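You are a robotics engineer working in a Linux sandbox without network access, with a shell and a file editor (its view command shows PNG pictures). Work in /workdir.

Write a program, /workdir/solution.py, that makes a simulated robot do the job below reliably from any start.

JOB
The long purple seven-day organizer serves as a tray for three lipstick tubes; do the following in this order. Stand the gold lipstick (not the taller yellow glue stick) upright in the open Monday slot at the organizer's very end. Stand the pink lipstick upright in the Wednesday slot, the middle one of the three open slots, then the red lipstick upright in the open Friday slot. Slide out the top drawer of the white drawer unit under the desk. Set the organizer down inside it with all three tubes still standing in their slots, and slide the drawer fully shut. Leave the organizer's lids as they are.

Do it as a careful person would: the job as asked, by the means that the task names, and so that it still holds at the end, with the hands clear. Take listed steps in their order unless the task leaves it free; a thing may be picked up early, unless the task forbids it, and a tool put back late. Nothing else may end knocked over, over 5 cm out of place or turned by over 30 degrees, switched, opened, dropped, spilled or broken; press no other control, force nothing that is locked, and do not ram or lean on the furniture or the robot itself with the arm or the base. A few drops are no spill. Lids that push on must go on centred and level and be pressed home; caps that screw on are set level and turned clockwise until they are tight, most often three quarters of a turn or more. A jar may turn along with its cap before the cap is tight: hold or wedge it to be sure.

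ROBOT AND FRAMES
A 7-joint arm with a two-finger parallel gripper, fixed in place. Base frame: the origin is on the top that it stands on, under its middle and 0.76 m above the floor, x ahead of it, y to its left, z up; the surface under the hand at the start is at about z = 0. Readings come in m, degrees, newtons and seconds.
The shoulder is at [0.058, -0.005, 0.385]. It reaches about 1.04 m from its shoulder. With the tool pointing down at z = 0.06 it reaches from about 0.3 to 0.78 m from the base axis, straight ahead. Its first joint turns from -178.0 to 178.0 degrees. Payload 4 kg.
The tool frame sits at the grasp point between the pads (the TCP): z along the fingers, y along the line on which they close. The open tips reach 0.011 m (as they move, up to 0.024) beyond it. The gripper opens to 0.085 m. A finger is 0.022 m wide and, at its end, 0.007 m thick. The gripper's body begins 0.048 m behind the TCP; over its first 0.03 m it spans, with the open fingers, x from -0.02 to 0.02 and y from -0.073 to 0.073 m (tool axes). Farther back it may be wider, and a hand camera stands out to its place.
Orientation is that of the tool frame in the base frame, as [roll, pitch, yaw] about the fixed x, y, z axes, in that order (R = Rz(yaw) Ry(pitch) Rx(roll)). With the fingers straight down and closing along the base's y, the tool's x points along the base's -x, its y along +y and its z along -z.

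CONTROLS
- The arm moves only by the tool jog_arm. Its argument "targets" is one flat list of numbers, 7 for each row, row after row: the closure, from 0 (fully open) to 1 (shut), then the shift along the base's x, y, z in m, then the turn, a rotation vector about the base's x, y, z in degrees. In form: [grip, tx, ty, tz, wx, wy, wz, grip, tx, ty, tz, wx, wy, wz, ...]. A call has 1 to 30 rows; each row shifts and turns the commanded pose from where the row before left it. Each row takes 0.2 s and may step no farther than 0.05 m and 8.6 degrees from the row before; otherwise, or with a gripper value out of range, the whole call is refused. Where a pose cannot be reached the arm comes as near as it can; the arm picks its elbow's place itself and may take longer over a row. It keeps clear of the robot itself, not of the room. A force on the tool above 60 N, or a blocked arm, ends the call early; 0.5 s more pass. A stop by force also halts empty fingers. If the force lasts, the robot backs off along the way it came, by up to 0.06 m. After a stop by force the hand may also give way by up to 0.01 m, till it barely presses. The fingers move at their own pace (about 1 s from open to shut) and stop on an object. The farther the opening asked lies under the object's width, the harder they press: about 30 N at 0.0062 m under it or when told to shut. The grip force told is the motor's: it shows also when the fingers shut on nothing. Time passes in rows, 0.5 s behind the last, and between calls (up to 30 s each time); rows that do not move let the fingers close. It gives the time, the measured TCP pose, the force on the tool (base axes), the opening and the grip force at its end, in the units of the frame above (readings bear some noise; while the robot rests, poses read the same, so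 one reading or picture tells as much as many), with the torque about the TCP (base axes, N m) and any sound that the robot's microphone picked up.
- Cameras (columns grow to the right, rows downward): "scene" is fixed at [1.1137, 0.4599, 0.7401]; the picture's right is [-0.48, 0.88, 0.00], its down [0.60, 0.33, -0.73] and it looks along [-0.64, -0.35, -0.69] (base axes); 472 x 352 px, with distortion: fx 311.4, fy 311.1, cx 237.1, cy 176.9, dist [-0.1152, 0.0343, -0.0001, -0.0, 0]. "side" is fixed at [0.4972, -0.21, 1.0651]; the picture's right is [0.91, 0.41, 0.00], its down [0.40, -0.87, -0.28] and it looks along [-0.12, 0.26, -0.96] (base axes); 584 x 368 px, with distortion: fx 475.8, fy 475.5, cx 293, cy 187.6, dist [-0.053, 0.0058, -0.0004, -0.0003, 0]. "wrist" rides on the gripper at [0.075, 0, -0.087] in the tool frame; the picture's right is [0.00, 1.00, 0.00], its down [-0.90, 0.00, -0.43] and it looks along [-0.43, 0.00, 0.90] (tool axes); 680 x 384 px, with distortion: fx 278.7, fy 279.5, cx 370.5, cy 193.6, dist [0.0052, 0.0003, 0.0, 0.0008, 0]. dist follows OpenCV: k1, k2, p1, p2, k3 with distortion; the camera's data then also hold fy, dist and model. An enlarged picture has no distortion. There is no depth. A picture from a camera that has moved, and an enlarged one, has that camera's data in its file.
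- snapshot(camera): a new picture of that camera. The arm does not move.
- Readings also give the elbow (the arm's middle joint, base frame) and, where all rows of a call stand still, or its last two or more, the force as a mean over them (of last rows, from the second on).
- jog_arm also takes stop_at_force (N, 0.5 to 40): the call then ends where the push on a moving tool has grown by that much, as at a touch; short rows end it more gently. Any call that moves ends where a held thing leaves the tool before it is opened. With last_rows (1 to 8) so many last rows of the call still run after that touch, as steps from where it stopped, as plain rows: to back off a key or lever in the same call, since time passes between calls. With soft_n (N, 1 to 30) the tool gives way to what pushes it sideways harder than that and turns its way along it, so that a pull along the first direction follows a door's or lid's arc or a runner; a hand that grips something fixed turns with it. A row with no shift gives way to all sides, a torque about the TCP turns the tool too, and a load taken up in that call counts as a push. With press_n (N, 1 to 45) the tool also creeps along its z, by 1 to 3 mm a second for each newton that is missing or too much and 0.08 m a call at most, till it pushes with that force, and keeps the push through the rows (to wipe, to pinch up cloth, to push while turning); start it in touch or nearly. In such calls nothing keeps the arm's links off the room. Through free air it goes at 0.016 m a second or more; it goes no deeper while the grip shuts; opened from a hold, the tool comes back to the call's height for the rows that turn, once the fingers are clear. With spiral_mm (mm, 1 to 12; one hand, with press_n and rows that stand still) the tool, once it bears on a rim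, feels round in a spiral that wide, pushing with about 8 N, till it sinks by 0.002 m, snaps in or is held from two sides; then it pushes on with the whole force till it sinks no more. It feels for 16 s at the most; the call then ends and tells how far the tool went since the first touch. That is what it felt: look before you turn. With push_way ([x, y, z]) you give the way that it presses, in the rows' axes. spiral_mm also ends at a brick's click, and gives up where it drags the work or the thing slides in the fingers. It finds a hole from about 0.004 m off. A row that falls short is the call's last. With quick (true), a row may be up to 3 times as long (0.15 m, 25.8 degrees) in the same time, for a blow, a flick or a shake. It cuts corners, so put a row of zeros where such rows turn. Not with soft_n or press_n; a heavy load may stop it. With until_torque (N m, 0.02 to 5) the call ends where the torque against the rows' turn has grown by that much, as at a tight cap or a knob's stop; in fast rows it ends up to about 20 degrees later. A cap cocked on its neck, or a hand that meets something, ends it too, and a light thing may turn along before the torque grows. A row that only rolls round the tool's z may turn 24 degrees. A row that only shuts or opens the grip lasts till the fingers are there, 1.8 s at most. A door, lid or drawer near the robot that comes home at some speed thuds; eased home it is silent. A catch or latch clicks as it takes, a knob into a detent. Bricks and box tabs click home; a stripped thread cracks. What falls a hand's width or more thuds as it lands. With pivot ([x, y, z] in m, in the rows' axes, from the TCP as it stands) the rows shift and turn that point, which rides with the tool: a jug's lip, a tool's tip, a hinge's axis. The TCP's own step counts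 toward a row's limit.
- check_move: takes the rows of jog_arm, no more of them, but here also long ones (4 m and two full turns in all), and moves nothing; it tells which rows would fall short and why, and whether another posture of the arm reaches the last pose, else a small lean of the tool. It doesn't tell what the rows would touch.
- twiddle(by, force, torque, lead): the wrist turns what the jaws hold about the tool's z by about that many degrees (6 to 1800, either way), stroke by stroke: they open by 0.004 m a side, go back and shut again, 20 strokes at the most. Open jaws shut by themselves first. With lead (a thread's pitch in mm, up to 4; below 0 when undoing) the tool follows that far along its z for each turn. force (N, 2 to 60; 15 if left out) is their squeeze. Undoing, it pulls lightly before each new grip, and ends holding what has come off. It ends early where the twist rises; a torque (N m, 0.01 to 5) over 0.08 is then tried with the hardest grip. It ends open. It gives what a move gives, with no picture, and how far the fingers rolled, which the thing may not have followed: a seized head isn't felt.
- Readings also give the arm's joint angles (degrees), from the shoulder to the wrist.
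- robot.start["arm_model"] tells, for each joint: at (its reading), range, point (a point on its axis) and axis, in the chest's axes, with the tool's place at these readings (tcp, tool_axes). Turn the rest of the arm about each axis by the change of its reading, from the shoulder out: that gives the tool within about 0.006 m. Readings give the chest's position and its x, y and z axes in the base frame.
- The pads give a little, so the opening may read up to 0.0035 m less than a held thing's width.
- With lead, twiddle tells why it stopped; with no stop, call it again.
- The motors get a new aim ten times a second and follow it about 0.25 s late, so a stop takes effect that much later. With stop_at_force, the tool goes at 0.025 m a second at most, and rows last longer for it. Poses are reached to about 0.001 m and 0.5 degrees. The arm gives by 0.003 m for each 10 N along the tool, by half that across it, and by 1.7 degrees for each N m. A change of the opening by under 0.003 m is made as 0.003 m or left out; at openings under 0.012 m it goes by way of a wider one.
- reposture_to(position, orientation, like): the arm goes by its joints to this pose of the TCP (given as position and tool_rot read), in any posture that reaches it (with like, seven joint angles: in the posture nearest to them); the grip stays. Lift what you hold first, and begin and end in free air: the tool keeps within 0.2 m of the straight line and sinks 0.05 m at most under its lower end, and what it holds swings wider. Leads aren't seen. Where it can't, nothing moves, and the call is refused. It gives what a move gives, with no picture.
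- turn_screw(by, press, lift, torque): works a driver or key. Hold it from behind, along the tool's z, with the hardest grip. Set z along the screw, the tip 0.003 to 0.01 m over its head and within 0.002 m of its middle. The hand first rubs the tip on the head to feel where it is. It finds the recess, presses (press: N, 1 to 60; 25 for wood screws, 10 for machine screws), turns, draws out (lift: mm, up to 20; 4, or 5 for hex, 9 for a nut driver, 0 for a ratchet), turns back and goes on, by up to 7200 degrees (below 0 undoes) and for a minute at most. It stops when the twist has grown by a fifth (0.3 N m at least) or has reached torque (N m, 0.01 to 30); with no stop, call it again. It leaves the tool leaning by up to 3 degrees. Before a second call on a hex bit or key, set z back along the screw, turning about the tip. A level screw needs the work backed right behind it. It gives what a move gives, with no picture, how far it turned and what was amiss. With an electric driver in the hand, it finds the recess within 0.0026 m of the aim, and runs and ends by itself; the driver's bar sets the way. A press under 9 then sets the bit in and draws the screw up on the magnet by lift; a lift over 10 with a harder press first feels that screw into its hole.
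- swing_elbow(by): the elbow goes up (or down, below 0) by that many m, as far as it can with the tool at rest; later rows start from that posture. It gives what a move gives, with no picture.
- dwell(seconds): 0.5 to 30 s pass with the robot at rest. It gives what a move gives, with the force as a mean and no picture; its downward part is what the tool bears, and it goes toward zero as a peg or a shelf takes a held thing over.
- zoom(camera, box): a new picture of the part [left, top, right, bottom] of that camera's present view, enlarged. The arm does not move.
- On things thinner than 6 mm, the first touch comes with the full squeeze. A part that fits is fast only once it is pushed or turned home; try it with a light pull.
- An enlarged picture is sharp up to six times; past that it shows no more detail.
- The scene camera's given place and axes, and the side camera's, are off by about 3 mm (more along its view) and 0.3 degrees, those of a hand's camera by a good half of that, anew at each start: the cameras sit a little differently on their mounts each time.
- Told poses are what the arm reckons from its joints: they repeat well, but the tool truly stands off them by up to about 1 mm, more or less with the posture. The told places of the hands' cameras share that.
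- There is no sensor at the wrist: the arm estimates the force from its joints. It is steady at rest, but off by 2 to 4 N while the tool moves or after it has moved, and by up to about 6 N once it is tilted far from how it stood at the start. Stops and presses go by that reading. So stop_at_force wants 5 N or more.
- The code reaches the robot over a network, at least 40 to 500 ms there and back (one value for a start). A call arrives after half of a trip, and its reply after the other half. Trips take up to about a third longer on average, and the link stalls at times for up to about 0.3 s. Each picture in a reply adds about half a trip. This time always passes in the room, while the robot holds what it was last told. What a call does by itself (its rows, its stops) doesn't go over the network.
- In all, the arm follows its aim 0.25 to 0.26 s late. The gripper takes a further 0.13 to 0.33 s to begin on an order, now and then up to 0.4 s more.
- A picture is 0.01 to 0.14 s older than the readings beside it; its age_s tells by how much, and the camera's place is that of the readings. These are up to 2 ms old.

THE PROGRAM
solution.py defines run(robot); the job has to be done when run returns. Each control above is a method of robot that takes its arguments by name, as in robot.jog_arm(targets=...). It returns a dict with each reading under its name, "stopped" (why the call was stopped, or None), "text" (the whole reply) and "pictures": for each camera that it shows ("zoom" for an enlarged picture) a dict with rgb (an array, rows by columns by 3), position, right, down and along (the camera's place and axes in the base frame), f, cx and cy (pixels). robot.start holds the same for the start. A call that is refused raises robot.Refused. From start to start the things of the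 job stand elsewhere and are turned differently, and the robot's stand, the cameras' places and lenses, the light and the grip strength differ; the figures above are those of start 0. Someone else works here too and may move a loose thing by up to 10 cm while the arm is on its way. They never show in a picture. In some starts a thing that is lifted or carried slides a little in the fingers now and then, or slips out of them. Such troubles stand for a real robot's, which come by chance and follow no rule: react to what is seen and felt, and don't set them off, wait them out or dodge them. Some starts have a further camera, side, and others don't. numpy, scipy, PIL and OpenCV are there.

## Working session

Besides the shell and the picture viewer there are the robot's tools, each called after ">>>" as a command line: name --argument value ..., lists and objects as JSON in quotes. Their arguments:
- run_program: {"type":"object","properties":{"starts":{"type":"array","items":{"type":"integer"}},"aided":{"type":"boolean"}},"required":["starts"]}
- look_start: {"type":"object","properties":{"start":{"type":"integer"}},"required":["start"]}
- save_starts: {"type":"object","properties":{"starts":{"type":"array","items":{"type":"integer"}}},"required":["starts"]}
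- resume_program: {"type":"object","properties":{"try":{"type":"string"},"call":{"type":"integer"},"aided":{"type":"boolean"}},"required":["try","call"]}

Start 0 reads:
time: 0.0
position: [0.4453, 0.1096, 0.3584]
tool_rot: [180.0, -0.1, 179.9]
ft_force: [0.0, 0.0, 0.0]
wrist_torque: [0.0, 0.0, 0.0]
gripper_width: 0.0852
finger_force: 0.1
joint angles: [-17.8, 21.4, -46.1, 96.4, 16.3, 69.2, 147.7]
elbow: [0.1999, -0.053, 0.778]
chest position: [-0.0002, 0.0, 0.3846]
chest axes: [[1.0, 0.0, 0.0], [0.0, 1.0, 0.0], [0.0, 0.0, 1.0]]
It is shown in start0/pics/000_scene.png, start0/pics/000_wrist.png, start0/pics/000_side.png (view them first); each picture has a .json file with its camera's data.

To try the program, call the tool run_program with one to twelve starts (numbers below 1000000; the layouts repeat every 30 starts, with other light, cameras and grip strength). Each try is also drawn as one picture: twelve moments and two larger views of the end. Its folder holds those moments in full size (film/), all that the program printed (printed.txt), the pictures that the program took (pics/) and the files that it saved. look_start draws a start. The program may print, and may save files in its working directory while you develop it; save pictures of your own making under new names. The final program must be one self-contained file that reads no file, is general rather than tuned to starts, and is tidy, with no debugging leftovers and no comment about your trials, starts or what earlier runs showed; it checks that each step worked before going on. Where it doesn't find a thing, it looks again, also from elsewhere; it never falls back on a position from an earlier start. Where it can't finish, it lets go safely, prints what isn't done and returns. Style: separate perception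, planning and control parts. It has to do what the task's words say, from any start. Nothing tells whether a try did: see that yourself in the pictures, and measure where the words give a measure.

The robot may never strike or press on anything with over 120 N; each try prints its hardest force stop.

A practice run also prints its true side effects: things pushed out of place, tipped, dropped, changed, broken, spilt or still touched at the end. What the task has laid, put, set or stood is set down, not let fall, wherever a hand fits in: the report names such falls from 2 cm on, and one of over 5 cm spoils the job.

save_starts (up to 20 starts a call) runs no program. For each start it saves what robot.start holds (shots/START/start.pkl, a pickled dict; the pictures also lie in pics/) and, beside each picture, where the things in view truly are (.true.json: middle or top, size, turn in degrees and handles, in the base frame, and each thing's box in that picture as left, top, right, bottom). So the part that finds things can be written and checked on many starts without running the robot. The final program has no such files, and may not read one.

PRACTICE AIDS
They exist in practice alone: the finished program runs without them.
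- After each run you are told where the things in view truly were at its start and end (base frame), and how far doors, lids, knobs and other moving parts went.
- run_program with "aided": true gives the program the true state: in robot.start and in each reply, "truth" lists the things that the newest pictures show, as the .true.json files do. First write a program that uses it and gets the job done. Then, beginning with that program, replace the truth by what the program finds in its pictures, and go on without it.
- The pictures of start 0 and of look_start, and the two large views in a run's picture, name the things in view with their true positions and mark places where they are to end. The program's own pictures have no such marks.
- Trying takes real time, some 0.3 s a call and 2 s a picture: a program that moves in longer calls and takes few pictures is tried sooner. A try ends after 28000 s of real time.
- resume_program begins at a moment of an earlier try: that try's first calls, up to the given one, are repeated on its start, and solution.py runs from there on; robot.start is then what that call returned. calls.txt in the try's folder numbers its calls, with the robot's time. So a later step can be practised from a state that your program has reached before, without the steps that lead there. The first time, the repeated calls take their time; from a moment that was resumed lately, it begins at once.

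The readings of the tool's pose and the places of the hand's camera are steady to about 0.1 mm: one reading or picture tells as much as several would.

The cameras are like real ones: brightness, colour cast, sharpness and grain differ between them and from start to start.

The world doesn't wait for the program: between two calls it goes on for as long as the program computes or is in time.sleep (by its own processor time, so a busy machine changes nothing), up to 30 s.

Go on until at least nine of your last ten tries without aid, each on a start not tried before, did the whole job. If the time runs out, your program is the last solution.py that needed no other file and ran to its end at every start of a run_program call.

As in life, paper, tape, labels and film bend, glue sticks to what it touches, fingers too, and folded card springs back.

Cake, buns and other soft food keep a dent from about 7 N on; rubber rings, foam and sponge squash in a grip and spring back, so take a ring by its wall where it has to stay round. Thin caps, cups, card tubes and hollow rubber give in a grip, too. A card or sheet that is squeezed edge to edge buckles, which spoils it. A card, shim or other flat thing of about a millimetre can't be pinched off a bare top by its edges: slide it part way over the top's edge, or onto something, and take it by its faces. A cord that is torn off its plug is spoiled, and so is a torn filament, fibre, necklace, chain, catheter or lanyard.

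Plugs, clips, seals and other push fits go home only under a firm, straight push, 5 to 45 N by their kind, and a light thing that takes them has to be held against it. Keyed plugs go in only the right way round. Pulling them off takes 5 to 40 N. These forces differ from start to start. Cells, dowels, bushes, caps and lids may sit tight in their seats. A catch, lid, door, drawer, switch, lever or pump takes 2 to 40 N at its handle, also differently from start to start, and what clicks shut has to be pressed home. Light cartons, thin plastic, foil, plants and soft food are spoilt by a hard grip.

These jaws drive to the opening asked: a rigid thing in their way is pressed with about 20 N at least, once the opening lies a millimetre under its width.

```bash
cd /workdir; ls -laR . | head -50; cat start0/pics/*.json; nproc; free -g; python3 -c "import cv2,scipy,numpy;print(cv2.__version__,scipy.__version__,numpy.__version__)"; pip list 2>/dev/null
```

```text
.:
total 16
drwxr-xr-x  4 agent agent 4096 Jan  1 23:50 .
drwxr-xr-x 22 root  root  4096 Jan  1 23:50 ..
drwxr-xr-x  2 agent agent 4096 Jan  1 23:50 pics
drwxr-xr-x  3 agent agent 4096 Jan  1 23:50 start0

./pics:
total 8
drwxr-xr-x 2 agent agent 4096 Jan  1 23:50 .
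drwxr-xr-x 4 agent agent 4096 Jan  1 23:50 ..

./start0:
total 12
drwxr-xr-x 3 agent agent 4096 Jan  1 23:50 .
drwxr-xr-x 4 agent agent 4096 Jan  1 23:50 ..
drwxr-xr-x 2 agent agent 4096 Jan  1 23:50 pics

./start0/pics:
total 1088
drwxr-xr-x 2 agent agent   4096 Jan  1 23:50 .
drwxr-xr-x 3 agent agent   4096 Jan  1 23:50 ..
-rw-r--r-- 1 agent agent    275 Jan  1  1970 000_scene.json
-rw-r--r-- 1 agent agent 277616 Jan  1  1970 000_scene.png
-rw-r--r-- 1 agent agent    275 Jan  1  1970 000_side.json
-rw-r--r-- 1 agent agent 385339 Jan  1  1970 000_side.png
-rw-r--r-- 1 agent agent    270 Jan  1  1970 000_wrist.json
-rw-r--r-- 1 agent agent 425240 Jan  1  1970 000_wrist.png
{"position": [1.1137, 0.4599, 0.7401], "right": [-0.4751, 0.8799, 0.0], "down": [0.6046, 0.3265, -0.7265], "along": [-0.6393, -0.3452, -0.6871], "f": 311.4, "cx": 237.1, "cy": 176.9, "fy": 311.1, "dist": [-0.1152, 0.0343, -0.0001, -0.0, 0], "model": "radial", "age_s": 0.044}{"position": [0.4972, -0.21, 1.0651], "right": [0.9108, 0.4129, 0.0], "down": [0.3963, -0.8742, -0.2807], "along": [-0.1159, 0.2557, -0.9598], "f": 475.8, "cx": 293.0, "cy": 187.6, "fy": 475.5, "dist": [-0.053, 0.0058, -0.0004, -0.0003, 0], "model": "radial", "age_s": 0.016}{"position": [0.3706, 0.1098, 0.4463], "right": [0.0019, 1.0, -0.0009], "down": [0.9032, -0.0014, 0.4293], "along": [0.4293, -0.0016, -0.9032], "f": 278.7, "cx": 370.5, "cy": 193.6, "fy": 279.5, "dist": [0.0052, 0.0003, 0.0, 0.0008, 0], "model": "radial", "age_s": 0.03}2
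               total        used        free      shared  buff/cache   available
Mem:               3           0           3           0           0           3
Swap:              0           0           0
4.12.0 1.16.1 2.3.5
```

View /workdir/start0/pics/000_scene.png

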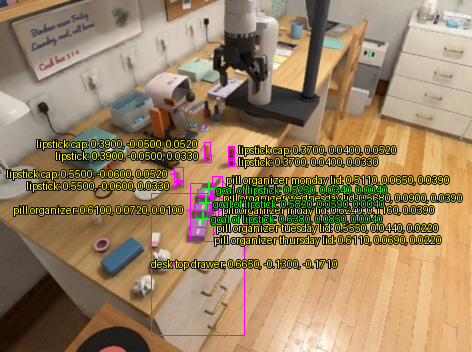

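View /workdir/start0/pics/000_wrist.png

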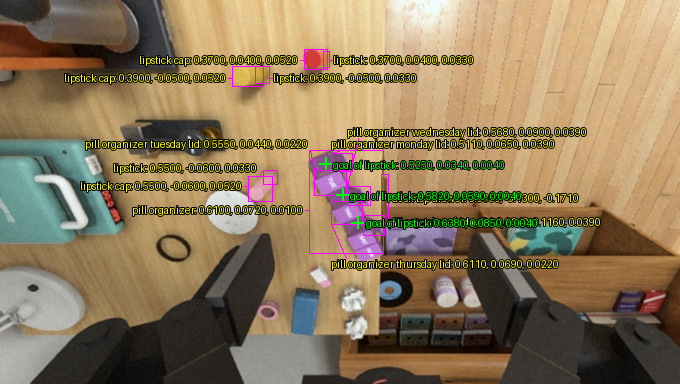

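View /workdir/start0/pics/000_side.png

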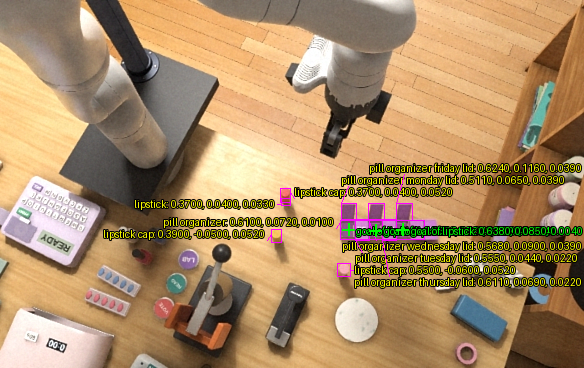

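>>> save_starts --starts '[0,1,2,3,4,5,6,7,8,9,10,11,12,13,14,15,16,17,18,19]'

```text
shots/0: start.pkl, pics/000_scene.true.json, pics/000_wrist.true.json, pics/000_side.true.json
shots/1: start.pkl, pics/000_scene.true.json, pics/000_wrist.true.json, pics/000_side.true.json
shots/2: start.pkl, pics/000_scene.true.json, pics/000_wrist.true.json, pics/000_side.true.json
shots/3: start.pkl, pics/000_scene.true.json, pics/000_wrist.true.json, pics/000_side.true.json
shots/4: start.pkl, pics/000_scene.true.json, pics/000_wrist.true.json, pics/000_side.true.json
shots/5: start.pkl, pics/000_scene.true.json, pics/000_wrist.true.json, pics/000_side.true.json
shots/6: start.pkl, pics/000_scene.true.json, pics/000_wrist.true.json, pics/000_side.true.json
shots/7: start.pkl, pics/000_scene.true.json, pics/000_wrist.true.json, pics/000_side.true.json
shots/8: start.pkl, pics/000_scene.true.json, pics/000_wrist.true.json, pics/000_side.true.json
shots/9: start.pkl, pics/000_scene.true.json, pics/000_wrist.true.json, pics/000_side.true.json
shots/10: start.pkl, pics/000_scene.true.json, pics/000_wrist.true.json, pics/000_side.true.json
shots/11: start.pkl, pics/000_scene.true.json, pics/000_wrist.true.json, pics/000_side.true.json
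shots/12: start.pkl, pics/000_scene.true.json, pics/000_wrist.true.json, pics/000_side.true.json
shots/13: start.pkl, pics/000_scene.true.json, pics/000_wrist.true.json, pics/000_side.true.json
shots/14: start.pkl, pics/000_scene.true.json, pics/000_wrist.true.json, pics/000_side.true.json
shots/15: start.pkl, pics/000_scene.true.json, pics/000_wrist.true.json, pics/000_side.true.json
shots/16: start.pkl, pics/000_scene.true.json, pics/000_wrist.true.json, pics/000_side.true.json
shots/17: start.pkl, pics/000_scene.true.json, pics/000_wrist.true.json, pics/000_side.true.json
shots/18: start.pkl, pics/000_scene.true.json, pics/000_wrist.true.json, pics/000_side.true.json
shots/19: start.pkl, pics/000_scene.true.json, pics/000_wrist.true.json, pics/000_side.true.json
```

```bash
cd /workdir; ls -R shots/0; for c in scene wrist side; do cat shots/0/pics/000_$c.true.json; echo; done; python3 -c "
import pickle
s=pickle.load(open('shots/0/start.pkl','rb'))
for k,v in s.items():
    if k=='pictures':
        for c,p in v.items(): print(c,{a:(b if a!='rgb' else b.shape) for a,b in p.items()})
    else: print(k,repr(v))
"
```

```text
shots/0:
pics
start.pkl

shots/0/pics:
000_scene.json
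000_scene.png
000_scene.true.json
000_side.json
000_side.png
000_side.true.json
000_wrist.json
000_wrist.png
000_wrist.true.json
{"time_s": 0.0, "things": [{"name": "lipstick", "centre": [0.39, -0.05, 0.033], "size": [0.021, 0.021, 0.066], "yaw": 0.0, "tilt": 0, "foot_top_z": [0.0, 0.066], "box": [205, 155, 211, 162]}, {"name": "pill organizer Monday cell", "top": [0.525, 0.034, 0.004], "size": [0.022, 0.028], "yaw": 24.0}, {"name": "lipstick", "centre": [0.55, -0.06, 0.033], "size": [0.021, 0.021, 0.066], "yaw": 0.0, "tilt": 0, "foot_top_z": [0.0, 0.066], "box": [176, 180, 183, 187]}, {"name": "pill organizer Wednesday cell", "top": [0.582, 0.059, 0.004], "size": [0.022, 0.028], "yaw": 24.0}, {"name": "lipstick", "centre": [0.37, 0.04, 0.033], "size": [0.021, 0.021, 0.066], "yaw": 0.0, "tilt": 0, "foot_top_z": [0.0, 0.066], "box": [228, 158, 234, 166]}, {"name": "pill organizer Friday cell", "top": [0.638, 0.085, 0.004], "size": [0.022, 0.028], "yaw": 24.0}, {"name": "desk top drawer", "centre": [0.665, -0.13, -0.171], "handles": [[0.665, 0.144, -0.138]], "moves": "slides", "axis": [0.0, 1.0, 0.0], "now": 0.0, "shut_open": [0.0, 0.447], "box": [151, 193, 244, 335]}, {"name": "pill organizer", "centre": [0.61, 0.072, 0.01], "size": [0.217, 0.04, 0.02], "yaw": 24.0, "tilt": 0, "foot_top_z": [0.0, 0.02], "box": [190, 183, 213, 241]}, {"name": "lipstick cap", "centre": [0.37, 0.04, 0.052], "size": [0.022, 0.022, 0.046], "yaw": 0.0, "tilt": 0, "foot_top_z": [0.029, 0.075], "box": [228, 146, 234, 160]}, {"name": "pill organizer monday lid", "centre": [0.511, 0.065, 0.039], "handles": [[0.506, 0.076, 0.056]], "moves": "turns", "axis": [-0.91, -0.41, 0.0], "pivot": [0.517, 0.052, 0.021], "now": 125.0, "shut_open": [0.0, 125.0], "box": [212, 176, 222, 189]}, {"name": "pill organizer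 wednesday lid", "centre": [0.568, 0.09, 0.039], "handles": [[0.563, 0.101, 0.056]], "moves": "turns", "axis": [-0.91, -0.41, 0.0], "pivot": [0.574, 0.078, 0.021], "now": 125.0, "shut_open": [0.0, 125.0], "box": [210, 189, 219, 204]}, {"name": "lipstick cap", "centre": [0.39, -0.05, 0.052], "size": [0.022, 0.022, 0.046], "yaw": 0.0, "tilt": 0, "foot_top_z": [0.029, 0.075], "box": [204, 142, 210, 156]}, {"name": "pill organizer tuesday lid", "centre": [0.555, 0.044, 0.022], "handles": [[0.563, 0.025, 0.022]], "moves": "turns", "axis": [-0.91, -0.41, 0.0], "pivot": [0.545, 0.065, 0.021], "now": -0.0, "shut_open": [0.0, 125.0], "box": [197, 189, 212, 196]}, {"name": "lipstick cap", "centre": [0.55, -0.06, 0.052], "size": [0.022, 0.022, 0.046], "yaw": 0.0, "tilt": 0, "foot_top_z": [0.029, 0.075], "box": [174, 167, 183, 182]}, {"name": "pill organizer friday lid", "centre": [0.624, 0.116, 0.039], "handles": [[0.619, 0.127, 0.056]], "moves": "turns", "axis": [-0.91, -0.41, 0.0], "pivot": [0.63, 0.103, 0.021], "now": 125.0, "shut_open": [0.0, 125.0], "box": [207, 204, 218, 220]}, {"name": "pill organizer thursday lid", "centre": [0.611, 0.069, 0.022], "handles": [[0.62, 0.05, 0.022]], "moves": "turns", "axis": [-0.91, -0.41, 0.0], "pivot": [0.602, 0.09, 0.021], "now": -0.0, "shut_open": [0.0, 125.0], "box": [194, 203, 210, 211]}]}
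{"time_s": 0.0, "things": [{"name": "lipstick", "centre": [0.39, -0.05, 0.033], "size": [0.021, 0.021, 0.066], "yaw": 0.0, "tilt": 0, "foot_top_z": [0.0, 0.066], "box": [255, 66, 269, 83]}, {"name": "pill organizer Monday cell", "top": [0.525, 0.034, 0.004], "size": [0.022, 0.028], "yaw": 24.0}, {"name": "lipstick", "centre": [0.55, -0.06, 0.033], "size": [0.021, 0.021, 0.066], "yaw": 0.0, "tilt": 0, "foot_top_z": [0.0, 0.066], "box": [263, 170, 277, 184]}, {"name": "pill organizer Wednesday cell", "top": [0.582, 0.059, 0.004], "size": [0.022, 0.028], "yaw": 24.0}, {"name": "lipstick", "centre": [0.37, 0.04, 0.033], "size": [0.021, 0.021, 0.066], "yaw": 0.0, "tilt": 0, "foot_top_z": [0.0, 0.066], "box": [323, 51, 329, 67]}, {"name": "pill organizer Friday cell", "top": [0.638, 0.085, 0.004], "size": [0.022, 0.028], "yaw": 24.0}, {"name": "desk top drawer", "centre": [0.665, -0.13, -0.171], "handles": [[0.665, 0.144, -0.138]], "moves": "slides", "axis": [0.0, 1.0, 0.0], "now": 0.0, "shut_open": [0.0, 0.447], "box": [381, 174, 388, 223]}, {"name": "pill organizer", "centre": [0.61, 0.072, 0.01], "size": [0.217, 0.04, 0.02], "yaw": 24.0, "tilt": 0, "foot_top_z": [0.0, 0.02], "box": [309, 150, 383, 253]}, {"name": "lipstick cap", "centre": [0.37, 0.04, 0.052], "size": [0.022, 0.022, 0.046], "yaw": 0.0, "tilt": 0, "foot_top_z": [0.029, 0.075], "box": [304, 49, 327, 69]}, {"name": "pill organizer monday lid", "centre": [0.511, 0.065, 0.039], "handles": [[0.506, 0.076, 0.056]], "moves": "turns", "axis": [-0.91, -0.41, 0.0], "pivot": [0.517, 0.052, 0.021], "now": 125.0, "shut_open": [0.0, 125.0], "box": [331, 153, 352, 171]}, {"name": "pill organizer wednesday lid", "centre": [0.568, 0.09, 0.039], "handles": [[0.563, 0.101, 0.056]], "moves": "turns", "axis": [-0.91, -0.41, 0.0],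 "pivot": [0.574, 0.078, 0.021], "now": 125.0, "shut_open": [0.0, 125.0], "box": [347, 186, 370, 205]}, {"name": "lipstick cap", "centre": [0.39, -0.05, 0.052], "size": [0.022, 0.022, 0.046], "yaw": 0.0, "tilt": 0, "foot_top_z": [0.029, 0.075], "box": [232, 66, 263, 86]}, {"name": "pill organizer tuesday lid", "centre": [0.555, 0.044, 0.022], "handles": [[0.563, 0.025, 0.022]], "moves": "turns", "axis": [-0.91, -0.41, 0.0], "pivot": [0.545, 0.065, 0.021], "now": -0.0, "shut_open": [0.0, 125.0], "box": [314, 170, 346, 195]}, {"name": "lipstick cap", "centre": [0.55, -0.06, 0.052], "size": [0.022, 0.022, 0.046], "yaw": 0.0, "tilt": 0, "foot_top_z": [0.029, 0.075], "box": [248, 176, 272, 201]}, {"name": "pill organizer friday lid", "centre": [0.624, 0.116, 0.039], "handles": [[0.619, 0.127, 0.056]], "moves": "turns", "axis": [-0.91, -0.41, 0.0], "pivot": [0.63, 0.103, 0.021], "now": 125.0, "shut_open": [0.0, 125.0], "box": [363, 215, 384, 235]}, {"name": "pill organizer thursday lid", "centre": [0.611, 0.069, 0.022], "handles": [[0.62, 0.05, 0.022]], "moves": "turns", "axis": [-0.91, -0.41, 0.0], "pivot": [0.602, 0.09, 0.021], "now": -0.0, "shut_open": [0.0, 125.0], "box": [331, 201, 362, 224]}]}
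{"time_s": 0.0, "things": [{"name": "lipstick", "centre": [0.39, -0.05, 0.033], "size": [0.021, 0.021, 0.066], "yaw": 0.0, "tilt": 0, "foot_top_z": [0.0, 0.066]}, {"name": "pill organizer Monday cell", "top": [0.525, 0.034, 0.004], "size": [0.022, 0.028], "yaw": 24.0}, {"name": "lipstick", "centre": [0.55, -0.06, 0.033], "size": [0.021, 0.021, 0.066], "yaw": 0.0, "tilt": 0, "foot_top_z": [0.0, 0.066]}, {"name": "pill organizer Wednesday cell", "top": [0.582, 0.059, 0.004], "size": [0.022, 0.028], "yaw": 24.0}, {"name": "lipstick", "centre": [0.37, 0.04, 0.033], "size": [0.021, 0.021, 0.066], "yaw": 0.0, "tilt": 0, "foot_top_z": [0.0, 0.066], "box": [281, 198, 290, 205]}, {"name": "pill organizer Friday cell", "top": [0.638, 0.085, 0.004], "size": [0.022, 0.028], "yaw": 24.0}, {"name": "desk top drawer", "centre": [0.665, -0.13, -0.171], "handles": [[0.665, 0.144, -0.138]], "moves": "slides", "axis": [0.0, 1.0, 0.0], "now": 0.0, "shut_open": [0.0, 0.447]}, {"name": "pill organizer", "centre": [0.61, 0.072, 0.01], "size": [0.217, 0.04, 0.02], "yaw": 24.0, "tilt": 0, "foot_top_z": [0.0, 0.02], "box": [340, 220, 424, 239]}, {"name": "lipstick cap", "centre": [0.37, 0.04, 0.052], "size": [0.022, 0.022, 0.046], "yaw": 0.0, "tilt": 0, "foot_top_z": [0.029, 0.075], "box": [280, 188, 290, 202]}, {"name": "pill organizer monday lid", "centre": [0.511, 0.065, 0.039], "handles": [[0.506, 0.076, 0.056]], "moves": "turns", "axis": [-0.91, -0.41, 0.0], "pivot": [0.517, 0.052, 0.021], "now": 125.0, "shut_open": [0.0, 125.0], "box": [341, 203, 356, 219]}, {"name": "pill organizer wednesday lid", "centre": [0.568, 0.09, 0.039], "handles": [[0.563, 0.101, 0.056]], "moves": "turns", "axis": [-0.91, -0.41, 0.0], "pivot": [0.574, 0.078, 0.021], "now": 125.0, "shut_open": [0.0, 125.0], "box":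 [368, 203, 384, 219]}, {"name": "lipstick cap", "centre": [0.39, -0.05, 0.052], "size": [0.022, 0.022, 0.046], "yaw": 0.0, "tilt": 0, "foot_top_z": [0.029, 0.075], "box": [271, 229, 281, 242]}, {"name": "pill organizer tuesday lid", "centre": [0.555, 0.044, 0.022], "handles": [[0.563, 0.025, 0.022]], "moves": "turns", "axis": [-0.91, -0.41, 0.0], "pivot": [0.545, 0.065, 0.021], "now": -0.0, "shut_open": [0.0, 125.0], "box": [355, 219, 369, 240]}, {"name": "lipstick cap", "centre": [0.55, -0.06, 0.052], "size": [0.022, 0.022, 0.046], "yaw": 0.0, "tilt": 0, "foot_top_z": [0.029, 0.075], "box": [337, 263, 350, 276]}, {"name": "pill organizer friday lid", "centre": [0.624, 0.116, 0.039], "handles": [[0.619, 0.127, 0.056]], "moves": "turns", "axis": [-0.91, -0.41, 0.0], "pivot": [0.63, 0.103, 0.021], "now": 125.0, "shut_open": [0.0, 125.0], "box": [396, 203, 412, 220]}, {"name": "pill organizer thursday lid", "centre": [0.611, 0.069, 0.022], "handles": [[0.62, 0.05, 0.022]], "moves": "turns", "axis": [-0.91, -0.41, 0.0], "pivot": [0.602, 0.09, 0.021], "now": -0.0, "shut_open": [0.0, 125.0], "box": [382, 219, 396, 240]}]}
stopped None
text 'time: 0.0\nposition: [0.4453, 0.1096, 0.3584]\ntool_rot: [180.0, -0.1, 179.9]\nft_force: [0.0, 0.0, 0.0]\nwrist_torque: [0.0, 0.0, 0.0]\ngripper_width: 0.0852\nfinger_force: 0.1\njoint angles: [-17.8, 21.4, -46.1, 96.4, 16.3, 69.2, 147.7]\nelbow: [0.1999, -0.053, 0.778]\nchest position: [-0.0002, 0.0, 0.3846]\nchest axes: [[1.0, 0.0, 0.0], [0.0, 1.0, 0.0], [0.0, 0.0, 1.0]]'
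time 0.0
position [0.4453, 0.1096, 0.3584]
tool_rot [180.0, -0.1, 179.9]
ft_force [0.0, 0.0, 0.0]
wrist_torque [0.0, 0.0, 0.0]
gripper_width 0.0852
finger_force 0.1
joint angles [-17.8, 21.4, -46.1, 96.4, 16.3, 69.2, 147.7]
elbow [0.1999, -0.053, 0.778]
chest position [-0.0002, 0.0, 0.3846]
chest axes [[1.0, 0.0, 0.0], [0.0, 1.0, 0.0], [0.0, 0.0, 1.0]]
scene {'position': array([1.1137, 0.4599, 0.7401]), 'right': array([-0.4751,  0.8799,  0.    ]), 'down': array([ 0.6046,  0.3265, -0.7265]), 'along': array([-0.6393, -0.3452, -0.6871]), 'f': 311.4, 'cx': 237.1, 'cy': 176.9, 'fy': 311.1, 'dist': array([-1.152e-01,  3.430e-02, -1.000e-04, -0.000e+00,  0.000e+00]), 'model': 'radial', 'age_s': 0.044, 'rgb': (352, 472, 3)}
wrist {'position': array([0.3706, 0.1098, 0.4463]), 'right': array([ 1.9e-03,  1.0e+00, -9.0e-04]), 'down': array([ 0.9032, -0.0014,  0.4293]), 'along': array([ 0.4293, -0.0016, -0.9032]), 'f': 278.7, 'cx': 370.5, 'cy': 193.6, 'fy': 279.5, 'dist': array([0.0052, 0.0003, 0.    , 0.0008, 0.    ]), 'model': 'radial', 'age_s': 0.03, 'rgb': (384, 680, 3)}
side {'position': array([ 0.4972, -0.21  ,  1.0651]), 'right': array([0.9108, 0.4129, 0.    ]), 'down': array([ 0.3963, -0.8742, -0.2807]), 'along': array([-0.1159,  0.2557, -0.9598]), 'f': 475.8, 'cx': 293.0, 'cy': 187.6, 'fy': 475.5, 'dist': array([-0.053 ,  0.0058, -0.0004, -0.0003,  0.    ]), 'model': 'radial', 'age_s': 0.016, 'rgb': (368, 584, 3)}
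arm_model {'at': [-17.82, 21.44, -46.11, 96.42, 16.33, 69.24, 147.68], 'range': [[-175.0, 175.0], [-126.0, 126.0], [-175.0, 175.0], [2.0, 145.0], [-175.0, 175.0], [-117.0, 117.0], [-175.0, 175.0]], 'point': [[0.06, 0.0, -0.1283], [0.0584, -0.0051, 0.0], [0.1296, -0.0347, 0.1959], [0.2001, -0.0527, 0.3934], [0.3622, 0.0566, 0.3209], [0.4459, 0.1095, 0.2832], [0.4455, 0.1096, 0.1157]], 'axis': [[0.0, 0.0, 1.0], [0.3061, 0.952, 0.0], [-0.3479, 0.1119, -0.9308], [-0.4264, 0.8653, 0.2634], [-0.7908, -0.498, 0.3559], [-0.5327, 0.8463, 0.0006], [0.0017, 0.0003, 1.0]], 'slides': [False, False, False, False, False, False, False], 'tcp': [0.4452, 0.1095, -0.0263], 'tool_axes': [[-1.0, 0.0022, 0.0017], [0.0022, 1.0, -0.0003], [-0.0017, -0.0003, -1.0]]}
```

>>> save_starts --starts '[20,21,22,23,24,25,26,27,28,29]'

```text
shots/20: start.pkl, pics/000_scene.true.json, pics/000_wrist.true.json, pics/000_side.true.json
shots/21: start.pkl, pics/000_scene.true.json, pics/000_wrist.true.json, pics/000_side.true.json
shots/22: start.pkl, pics/000_scene.true.json, pics/000_wrist.true.json, pics/000_side.true.json
shots/23: start.pkl, pics/000_scene.true.json, pics/000_wrist.true.json, pics/000_side.true.json
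shots/24: start.pkl, pics/000_scene.true.json, pics/000_wrist.true.json, pics/000_side.true.json
shots/25: start.pkl, pics/000_scene.true.json, pics/000_wrist.true.json, pics/000_side.true.json
shots/26: start.pkl, pics/000_scene.true.json, pics/000_wrist.true.json, pics/000_side.true.json
shots/27: start.pkl, pics/000_scene.true.json, pics/000_wrist.true.json, pics/000_side.true.json
shots/28: start.pkl, pics/000_scene.true.json, pics/000_wrist.true.json, pics/000_side.true.json
shots/29: start.pkl, pics/000_scene.true.json, pics/000_wrist.true.json, pics/000_side.true.json
```

```bash
cd /workdir; cat > tab.py <<'E'
import json,pickle,glob
for s in range(30):
    st=pickle.load(open(f'shots/{s}/start.pkl','rb'))
    T={}
    L=[]
    for f in glob.glob(f'shots/{s}/pics/*.true.json'):
        for t in json.load(open(f))['things']:
            if t['name']=='lipstick':
                k=(tuple(t['centre']),tuple(t['size']))
                if k not in L: L.append(k)
            T[t['name']]=t
    o=T['pill organizer']; d=T.get('desk top drawer',{})
    print(s,'org',o['centre'],o['size'],o['yaw'],'mon',T['pill organizer Monday cell']['top'],T['pill organizer Monday cell']['size'],'drw',d.get('centre'),d.get('handles'),d.get('axis'),d.get('shut_open'),d.get('now'))
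    print('    ',[k[0][:2] for k in L],set(k[1] for k in L), st['position'],st['tool_rot'],st['chest position'],{c:(p['rgb'].shape[:2],p['f'],p['position'].round(2).tolist()) for c,p in st['pictures'].items()})
E
python3 tab.py
python3 -c "
from PIL import Image
for c in ['scene','wrist','side']:
    im=Image.open(f'shots/0/pics/000_{c}.png'); im.resize((im.width*3,im.height*3),Image.LANCZOS).save(f'/tmp/{c}.png')
"
```

```text
0 org [0.61, 0.072, 0.01] [0.217, 0.04, 0.02] 24.0 mon [0.525, 0.034, 0.004] [0.022, 0.028] drw [0.665, -0.13, -0.171] [[0.665, 0.144, -0.138]] [0.0, 1.0, 0.0] [0.0, 0.447] 0.0
     [(0.39, -0.05), (0.55, -0.06), (0.37, 0.04)] {(0.021, 0.021, 0.066)} [0.4453, 0.1096, 0.3584] [180.0, -0.1, 179.9] [-0.0002, 0.0, 0.3846] {'scene': ((352, 472), 311.4, [1.11, 0.46, 0.74]), 'wrist': ((384, 680), 278.7, [0.37, 0.11, 0.45]), 'side': ((368, 584), 475.8, [0.5, -0.21, 1.07])}
1 org [0.723, 0.089, 0.01] [0.217, 0.04, 0.02] -13.0 mon [0.632, 0.11, 0.004] [0.022, 0.028] drw [0.765, -0.13, -0.171] [[0.765, 0.144, -0.138]] [0.0, 1.0, 0.0] [0.0, 0.447] 0.0
     [(0.49, -0.05), (0.65, -0.06), (0.47, 0.04)] {(0.021, 0.021, 0.066)} [0.5032, -0.2013, 0.3219] [180.0, 0.0, -180.0] [-0.0002, 0.0001, 0.3848] {'scene': ((352, 472), 288.8, [0.63, 0.68, 0.81]), 'wrist': ((384, 680), 278.7, [0.43, -0.2, 0.41]), 'side': ((368, 584), 475.8, [0.44, 0.4, 1.36])}
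2 org [0.594, 0.086, 0.01] [0.217, 0.04, 0.02] 7.0 mon [0.502, 0.074, 0.004] [0.022, 0.028] drw [0.715, -0.13, -0.171] [[0.715, 0.144, -0.138]] [0.0, 1.0, 0.0] [0.0, 0.447] 0.0
     [(0.44, -0.05), (0.6, -0.06), (0.42, 0.04)] {(0.021, 0.021, 0.066)} [0.4864, -0.2427, 0.3063] [180.0, 0.1, 180.0] [0.0001, 0.0001, 0.3849] {'scene': ((352, 472), 274.5, [0.91, 0.62, 0.79]), 'wrist': ((384, 680), 278.7, [0.41, -0.24, 0.39]), 'side': ((368, 584), 475.8, [0.31, 0.21, 1.39])}
3 org [0.572, 0.045, 0.01] [0.217, 0.04, 0.02] -22.0 mon [0.486, 0.08, 0.004] [0.022, 0.028] drw [0.665, -0.13, -0.171] [[0.665, 0.144, -0.138]] [0.0, 1.0, 0.0] [0.0, 0.447] 0.0
     [(0.39, -0.05), (0.55, -0.06), (0.37, 0.04)] {(0.021, 0.021, 0.066)} [0.5211, -0.1576, 0.2855] [-180.0, 0.1, -179.8] [-0.0001, 0.0, 0.3848] {'scene': ((352, 472), 287.7, [1.0, 0.52, 0.78]), 'wrist': ((384, 680), 278.7, [0.45, -0.16, 0.37]), 'side': ((368, 584), 416.3, [0.35, 0.23, 1.04])}
4 org [0.624, 0.055, 0.01] [0.217, 0.04, 0.02] -153.0 mon [0.707, 0.097, 0.004] [0.022, 0.028] drw [0.715, -0.13, -0.171] [[0.715, 0.144, -0.138]] [0.0, 1.0, 0.0] [0.0, 0.447] 0.0
     [(0.44, -0.05), (0.6, -0.06), (0.42, 0.04)] {(0.021, 0.021, 0.066)} [0.5277, -0.1294, 0.3499] [-180.0, 0.0, -180.0] [0.0, -0.0002, 0.3848] {'scene': ((352, 472), 292.7, [0.43, 0.79, 0.68]), 'wrist': ((384, 680), 278.7, [0.45, -0.13, 0.44]), 'side': ((368, 584), 311.2, [0.68, 0.3, 1.03])}
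5 org [0.615, 0.055, 0.01] [0.217, 0.04, 0.02] -5.0 mon [0.522, 0.064, 0.004] [0.022, 0.028] drw [0.765, -0.13, -0.171] [[0.765, 0.144, -0.138]] [0.0, 1.0, 0.0] [0.0, 0.447] 0.0
     [(0.49, -0.05), (0.65, -0.06), (0.47, 0.04)] {(0.021, 0.021, 0.066)} [0.5389, 0.2055, 0.2869] [180.0, 0.0, -180.0] [0.0, -0.0, 0.3848] {'scene': ((352, 472), 405.5, [1.17, 0.65, 1.12]), 'wrist': ((384, 680), 278.7, [0.46, 0.21, 0.37]), 'side': ((368, 584), 475.8, [0.8, 0.03, 1.07])}
6 org [0.735, 0.033, 0.01] [0.217, 0.04, 0.02] -108.0 mon [0.763, 0.122, 0.004] [0.022, 0.028] drw [0.765, -0.13, -0.171] [[0.765, 0.144, -0.138]] [0.0, 1.0, 0.0] [0.0, 0.447] 0.0
     [(0.49, -0.05), (0.65, -0.06), (0.47, 0.04)] {(0.021, 0.021, 0.066)} [0.4568, 0.166, 0.2934] [-180.0, 0.0, -180.0] [0.0001, -0.0001, 0.3848] {'scene': ((352, 472), 278.2, [0.76, 0.85, 0.59]), 'wrist': ((384, 680), 278.7, [0.38, 0.17, 0.38]), 'side': ((368, 584), 358.1, [0.93, 0.22, 1.01])}
7 org [0.617, 0.034, 0.01] [0.217, 0.04, 0.02] -16.0 mon [0.528, 0.06, 0.004] [0.022, 0.028] drw [0.715, -0.13, -0.171] [[0.715, 0.144, -0.138]] [0.0, 1.0, 0.0] [0.0, 0.447] 0.0
     [(0.44, -0.05), (0.6, -0.06), (0.42, 0.04)] {(0.021, 0.021, 0.066)} [0.4886, -0.2397, 0.3119] [180.0, 0.1, -180.0] [-0.0001, 0.0001, 0.3847] {'scene': ((352, 472), 324.5, [0.31, 0.59, 0.85]), 'wrist': ((384, 680), 278.7, [0.41, -0.24, 0.4]), 'side': ((368, 584), 454.1, [0.7, 0.06, 1.08])}
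8 org [0.533, 0.005, 0.01] [0.217, 0.04, 0.02] -82.0 mon [0.519, 0.097, 0.004] [0.022, 0.028] drw [0.715, -0.13, -0.171] [[0.715, 0.144, -0.138]] [0.0, 1.0, 0.0] [0.0, 0.447] 0.0
     [(0.44, -0.05), (0.6, -0.06), (0.42, 0.04)] {(0.021, 0.021, 0.066)} [0.2557, 0.3551, 0.3208] [-179.9, 0.0, -179.7] [0.0, -0.0002, 0.3848] {'scene': ((352, 472), 275.1, [0.86, 0.68, 0.76]), 'wrist': ((384, 680), 278.7, [0.18, 0.36, 0.41]), 'side': ((368, 584), 430.8, [0.81, 0.11, 1.05])}
9 org [0.593, 0.05, 0.01] [0.217, 0.04, 0.02] -168.0 mon [0.684, 0.069, 0.004] [0.022, 0.028] drw [0.715, -0.13, -0.171] [[0.715, 0.144, -0.138]] [0.0, 1.0, 0.0] [0.0, 0.447] 0.0
     [(0.44, -0.05), (0.6, -0.06), (0.42, 0.04)] {(0.021, 0.021, 0.066)} [0.5267, 0.1338, 0.3462] [180.0, 0.0, 180.0] [-0.0, 0.0, 0.3848] {'scene': ((352, 472), 278.9, [0.66, 0.87, 0.57]), 'wrist': ((384, 680), 278.7, [0.45, 0.13, 0.43]), 'side': ((368, 584), 475.8, [0.78, 0.06, 1.42])}
10 org [0.619, 0.08, 0.01] [0.217, 0.04, 0.02] -168.0 mon [0.71, 0.099, 0.004] [0.022, 0.028] drw [0.665, -0.13, -0.171] [[0.665, 0.144, -0.138]] [0.0, 1.0, 0.0] [0.0, 0.447] 0.0
     [(0.39, -0.05), (0.55, -0.06), (0.37, 0.04)] {(0.021, 0.021, 0.066)} [0.5367, -0.0856, 0.2646] [-180.0, 0.0, 180.0] [-0.0001, 0.0001, 0.3846] {'scene': ((352, 472), 278.8, [0.77, 0.76, 0.68]), 'wrist': ((384, 680), 278.7, [0.46, -0.09, 0.35]), 'side': ((368, 584), 344.7, [0.7, 0.21, 1.04])}
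11 org [0.636, 0.015, 0.01] [0.217, 0.04, 0.02] -15.0 mon [0.546, 0.04, 0.004] [0.022, 0.028] drw [0.715, -0.13, -0.171] [[0.715, 0.144, -0.138]] [0.0, 1.0, 0.0] [0.0, 0.447] 0.0
     [(0.44, -0.05), (0.6, -0.06), (0.42, 0.04)] {(0.021, 0.021, 0.066)} [0.4916, 0.0962, 0.3302] [180.0, -0.1, 180.0] [-0.0, 0.0001, 0.3848] {'scene': ((352, 472), 385.5, [1.25, 0.12, 0.8]), 'wrist': ((384, 680), 278.7, [0.42, 0.1, 0.42]), 'side': ((368, 584), 475.8, [0.43, -0.21, 1.06])}
12 org [0.617, 0.059, 0.01] [0.217, 0.04, 0.02] -28.0 mon [0.535, 0.102, 0.004] [0.022, 0.028] drw [0.665, -0.13, -0.171] [[0.665, 0.144, -0.138]] [0.0, 1.0, 0.0] [0.0, 0.447] 0.0
     [(0.39, -0.05), (0.55, -0.06)] {(0.021, 0.021, 0.066)} [0.5424, -0.032, 0.2807] [-180.0, 0.0, -180.0] [-0.0, -0.0002, 0.3848] {'scene': ((352, 472), 276.3, [0.79, 0.54, 0.88]), 'wrist': ((384, 680), 278.7, [0.47, -0.03, 0.37]), 'side': ((368, 584), 475.8, [0.82, 0.15, 1.39])}
13 org [0.578, 0.035, 0.01] [0.217, 0.04, 0.02] 2.0 mon [0.485, 0.031, 0.004] [0.022, 0.028] drw [0.715, -0.13, -0.171] [[0.715, 0.144, -0.138]] [0.0, 1.0, 0.0] [0.0, 0.447] 0.0
     [(0.44, -0.05), (0.6, -0.06), (0.42, 0.04)] {(0.021, 0.021, 0.066)} [0.4505, 0.0922, 0.3606] [-179.9, 0.1, -180.0] [-0.0001, -0.0001, 0.385] {'scene': ((352, 472), 304.4, [1.06, 0.39, 0.86]), 'wrist': ((384, 680), 278.7, [0.38, 0.09, 0.45]), 'side': ((368, 584), 475.8, [0.78, 0.02, 1.42])}
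14 org [0.662, 0.068, 0.01] [0.217, 0.04, 0.02] -20.0 mon [0.574, 0.099, 0.004] [0.022, 0.028] drw [0.715, -0.13, -0.171] [[0.715, 0.144, -0.138]] [0.0, 1.0, 0.0] [0.0, 0.447] 0.0
     [(0.44, -0.05), (0.6, -0.06), (0.42, 0.04)] {(0.021, 0.021, 0.066)} [0.2992, 0.2965, 0.2579] [180.0, 0.0, 180.0] [-0.0, -0.0, 0.3849] {'scene': ((352, 472), 305.3, [0.41, 0.81, 0.64]), 'wrist': ((384, 680), 278.7, [0.22, 0.3, 0.35]), 'side': ((368, 584), 393.4, [0.9, 0.16, 1.01])}
15 org [0.668, 0.08, 0.01] [0.217, 0.04, 0.02] 167.0 mon [0.759, 0.059, 0.004] [0.022, 0.028] drw [0.715, -0.13, -0.171] [[0.715, 0.144, -0.138]] [0.0, 1.0, 0.0] [0.0, 0.447] 0.0
     [(0.44, -0.05), (0.6, -0.06), (0.42, 0.04)] {(0.021, 0.021, 0.066)} [0.5886, 0.069, 0.2577] [-180.0, 0.1, 179.9] [-0.0001, -0.0001, 0.3848] {'scene': ((352, 472), 357.5, [0.19, 0.56, 0.82]), 'wrist': ((384, 680), 278.7, [0.51, 0.07, 0.35]), 'side': ((368, 584), 475.8, [0.61, -0.14, 1.08])}
16 org [0.496, 0.05, 0.01] [0.217, 0.04, 0.02] -148.0 mon [0.575, 0.099, 0.004] [0.022, 0.028] drw [0.665, -0.13, -0.171] [[0.665, 0.144, -0.138]] [0.0, 1.0, 0.0] [0.0, 0.447] 0.0
     [(0.39, -0.05), (0.55, -0.06), (0.37, 0.04)] {(0.021, 0.021, 0.066)} [0.4379, 0.321, 0.275] [-180.0, -0.1, 180.0] [-0.0, -0.0, 0.3849] {'scene': ((352, 472), 279.9, [0.88, 0.49, 0.88]), 'wrist': ((384, 680), 278.7, [0.36, 0.32, 0.36]), 'side': ((368, 584), 475.8, [0.75, -0.0, 1.42])}
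17 org [0.35, 0.484, 0.01] [0.217, 0.04, 0.02] 53.0 mon [0.294, 0.41, 0.004] [0.022, 0.028] drw [0.598, 0.413, -0.171] [[0.404, 0.607, -0.138]] [-0.71, 0.71, 0.0] [0.0, 0.447] 0.0
     [(0.347, 0.276), (0.467, 0.382), (0.269, 0.325)] {(0.021, 0.021, 0.066)} [0.4489, 0.1, 0.3605] [180.0, 0.1, 180.0] [0.0, 0.0, 0.3849] {'scene': ((352, 472), 290.3, [0.38, 1.14, 0.75]), 'wrist': ((384, 680), 278.7, [0.37, 0.1, 0.45]), 'side': ((368, 584), 364.2, [0.24, 0.49, 1.07])}
18 org [0.588, 0.086, 0.01] [0.217, 0.04, 0.02] -13.0 mon [0.498, 0.108, 0.004] [0.022, 0.028] drw [0.715, -0.13, -0.171] [[0.715, 0.144, -0.138]] [0.0, 1.0, 0.0] [0.0, 0.447] 0.0
     [(0.44, -0.05), (0.6, -0.06), (0.42, 0.04)] {(0.021, 0.021, 0.066)} [0.4621, -0.2444, 0.2594] [180.0, 0.0, -180.0] [0.0001, 0.0002, 0.3848] {'scene': ((352, 472), 271.9, [0.87, 0.57, 0.85]), 'wrist': ((384, 680), 278.7, [0.39, -0.24, 0.35]), 'side': ((368, 584), 432.3, [0.43, 0.19, 1.06])}
19 org [0.622, 0.03, 0.01] [0.217, 0.04, 0.02] 16.0 mon [0.533, 0.004, 0.004] [0.022, 0.028] drw [0.765, -0.13, -0.171] [[0.765, 0.144, -0.138]] [0.0, 1.0, 0.0] [0.0, 0.447] 0.0
     [(0.49, -0.05), (0.65, -0.06), (0.47, 0.04)] {(0.021, 0.021, 0.066)} [0.5409, 0.1907, 0.2663] [180.0, 0.0, 180.0] [0.0002, -0.0001, 0.3848] {'scene': ((352, 472), 378.0, [0.12, 0.54, 0.76]), 'wrist': ((384, 680), 278.7, [0.47, 0.19, 0.35]), 'side': ((368, 584), 426.8, [0.76, 0.11, 1.07])}
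20 org [0.724, 0.035, 0.01] [0.217, 0.04, 0.02] 82.0 mon [0.711, -0.057, 0.004] [0.022, 0.028] drw [0.765, -0.13, -0.171] [[0.765, 0.144, -0.138]] [0.0, 1.0, 0.0] [0.0, 0.447] 0.0
     [(0.49, -0.05), (0.65, -0.06), (0.47, 0.04)] {(0.021, 0.021, 0.066)} [0.5367, 0.0898, 0.3356] [179.9, 0.2, -180.0] [-0.0001, -0.0001, 0.3848] {'scene': ((352, 472), 286.1, [0.63, 0.72, 0.78]), 'wrist': ((384, 680), 278.7, [0.46, 0.09, 0.42]), 'side': ((368, 584), 431.2, [0.95, 0.11, 1.02])}
21 org [0.393, 0.467, 0.01] [0.217, 0.04, 0.02] -168.0 mon [0.484, 0.487, 0.004] [0.022, 0.028] drw [0.563, 0.378, -0.171] [[0.369, 0.572, -0.138]] [-0.71, 0.71, 0.0] [0.0, 0.447] 0.0
     [(0.311, 0.24), (0.431, 0.346), (0.233, 0.29)] {(0.021, 0.021, 0.066)} [0.5103, 0.1862, 0.3307] [180.0, 0.0, 180.0] [0.0, 0.0002, 0.3848] {'scene': ((352, 472), 351.4, [-0.35, 0.49, 0.77]), 'wrist': ((384, 680), 278.7, [0.44, 0.19, 0.42]), 'side': ((368, 584), 475.8, [0.28, 0.36, 1.08])}
22 org [0.536, 0.046, 0.01] [0.217, 0.04, 0.02] -99.0 mon [0.55, 0.138, 0.004] [0.022, 0.028] drw [0.715, -0.13, -0.171] [[0.715, 0.144, -0.138]] [0.0, 1.0, 0.0] [0.0, 0.447] 0.0
     [(0.44, -0.05), (0.6, -0.06), (0.42, 0.04)] {(0.021, 0.021, 0.066)} [0.5108, -0.1844, 0.2759] [180.0, 0.1, -179.9] [-0.0, -0.0001, 0.3849] {'scene': ((352, 472), 351.8, [0.16, 0.63, 0.74]), 'wrist': ((384, 680), 278.7, [0.44, -0.18, 0.36]), 'side': ((368, 584), 475.8, [0.3, 0.45, 1.33])}
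23 org [0.644, 0.103, 0.01] [0.217, 0.04, 0.02] -1.0 mon [0.551, 0.104, 0.004] [0.022, 0.028] drw [0.765, -0.13, -0.171] [[0.765, 0.144, -0.138]] [0.0, 1.0, 0.0] [0.0, 0.447] 0.0
     [(0.49, -0.05), (0.65, -0.06), (0.47, 0.04)] {(0.021, 0.021, 0.066)} [0.5385, 0.0715, 0.255] [180.0, -0.1, 179.9] [0.0, 0.0001, 0.3848] {'scene': ((352, 472), 424.1, [-0.04, 0.85, 0.9]), 'wrist': ((384, 680), 278.7, [0.46, 0.07, 0.34]), 'side': ((368, 584), 461.1, [0.91, 0.07, 1.04])}
24 org [0.524, 0.073, 0.01] [0.217, 0.04, 0.02] 162.0 mon [0.612, 0.044, 0.004] [0.022, 0.028] drw [0.665, -0.13, -0.171] [[0.665, 0.144, -0.138]] [0.0, 1.0, 0.0] [0.0, 0.447] 0.0
     [(0.39, -0.05), (0.55, -0.06), (0.37, 0.04)] {(0.021, 0.021, 0.066)} [0.2936, 0.4142, 0.2579] [-180.0, 0.0, 180.0] [0.0002, -0.0, 0.3847] {'scene': ((352, 472), 274.4, [0.72, 0.56, 0.88]), 'wrist': ((384, 680), 278.7, [0.22, 0.41, 0.35]), 'side': ((368, 584), 475.8, [0.66, 0.2, 1.41])}
25 org [0.526, 0.02, 0.01] [0.217, 0.04, 0.02] 15.0 mon [0.436, -0.003, 0.004] [0.022, 0.028] drw [0.665, -0.13, -0.171] [[0.665, 0.144, -0.138]] [0.0, 1.0, 0.0] [0.0, 0.447] 0.0
     [(0.39, -0.05), (0.55, -0.06), (0.37, 0.04)] {(0.021, 0.021, 0.066)} [0.4657, 0.3024, 0.3313] [180.0, 0.0, 179.9] [-0.0, 0.0002, 0.3848] {'scene': ((352, 472), 371.7, [-0.12, 0.55, 0.63]), 'wrist': ((384, 680), 278.7, [0.39, 0.3, 0.42]), 'side': ((368, 584), 305.2, [0.65, 0.38, 1.0])}
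26 org [0.614, 0.068, 0.01] [0.217, 0.04, 0.02] -30.0 mon [0.534, 0.115, 0.004] [0.022, 0.028] drw [0.715, -0.13, -0.171] [[0.715, 0.144, -0.138]] [0.0, 1.0, 0.0] [0.0, 0.447] 0.0
     [(0.44, -0.05), (0.6, -0.06), (0.42, 0.04)] {(0.021, 0.021, 0.066)} [0.5251, 0.0802, 0.3301] [179.9, 0.0, -180.0] [0.0, -0.0001, 0.3849] {'scene': ((352, 472), 277.3, [0.77, 0.77, 0.69]), 'wrist': ((384, 680), 278.7, [0.45, 0.08, 0.42]), 'side': ((368, 584), 475.8, [0.65, -0.18, 1.07])}
27 org [0.552, 0.085, 0.01] [0.217, 0.04, 0.02] 156.0 mon [0.637, 0.047, 0.004] [0.022, 0.028] drw [0.715, -0.13, -0.171] [[0.715, 0.144, -0.138]] [0.0, 1.0, 0.0] [0.0, 0.447] 0.0
     [(0.44, -0.05), (0.6, -0.06), (0.42, 0.04)] {(0.021, 0.021, 0.066)} [0.4766, -0.262, 0.3606] [-180.0, 0.1, -180.0] [0.0001, 0.0001, 0.3848] {'scene': ((352, 472), 262.5, [0.77, 0.53, 0.9]), 'wrist': ((384, 680), 278.7, [0.4, -0.26, 0.45]), 'side': ((368, 584), 439.6, [0.22, 0.13, 1.02])}
28 org [0.636, 0.069, 0.01] [0.217, 0.04, 0.02] -142.0 mon [0.709, 0.126, 0.004] [0.022, 0.028] drw [0.715, -0.13, -0.171] [[0.715, 0.144, -0.138]] [0.0, 1.0, 0.0] [0.0, 0.447] 0.0
     [(0.44, -0.05), (0.6, -0.06), (0.42, 0.04)] {(0.021, 0.021, 0.066)} [0.498, -0.2168, 0.3132] [-179.9, 0.2, -179.9] [-0.0, -0.0, 0.3848] {'scene': ((352, 472), 276.4, [0.92, 0.66, 0.75]), 'wrist': ((384, 680), 278.7, [0.42, -0.22, 0.4]), 'side': ((368, 584), 345.2, [0.5, 0.18, 1.07])}
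29 org [0.664, 0.016, 0.01] [0.217, 0.04, 0.02] 14.0 mon [0.574, -0.007, 0.004] [0.022, 0.028] drw [0.715, -0.13, -0.171] [[0.715, 0.144, -0.138]] [0.0, 1.0, 0.0] [0.0, 0.447] 0.0
     [(0.44, -0.05), (0.6, -0.06), (0.42, 0.04)] {(0.021, 0.021, 0.066)} [0.4644, 0.2818, 0.3471] [180.0, 0.0, 180.0] [-0.0, 0.0, 0.3847] {'scene': ((352, 472), 343.5, [0.17, 0.76, 0.59]), 'wrist': ((384, 680), 278.7, [0.39, 0.28, 0.44]), 'side': ((368, 584), 322.1, [0.72, 0.26, 1.04])}
```

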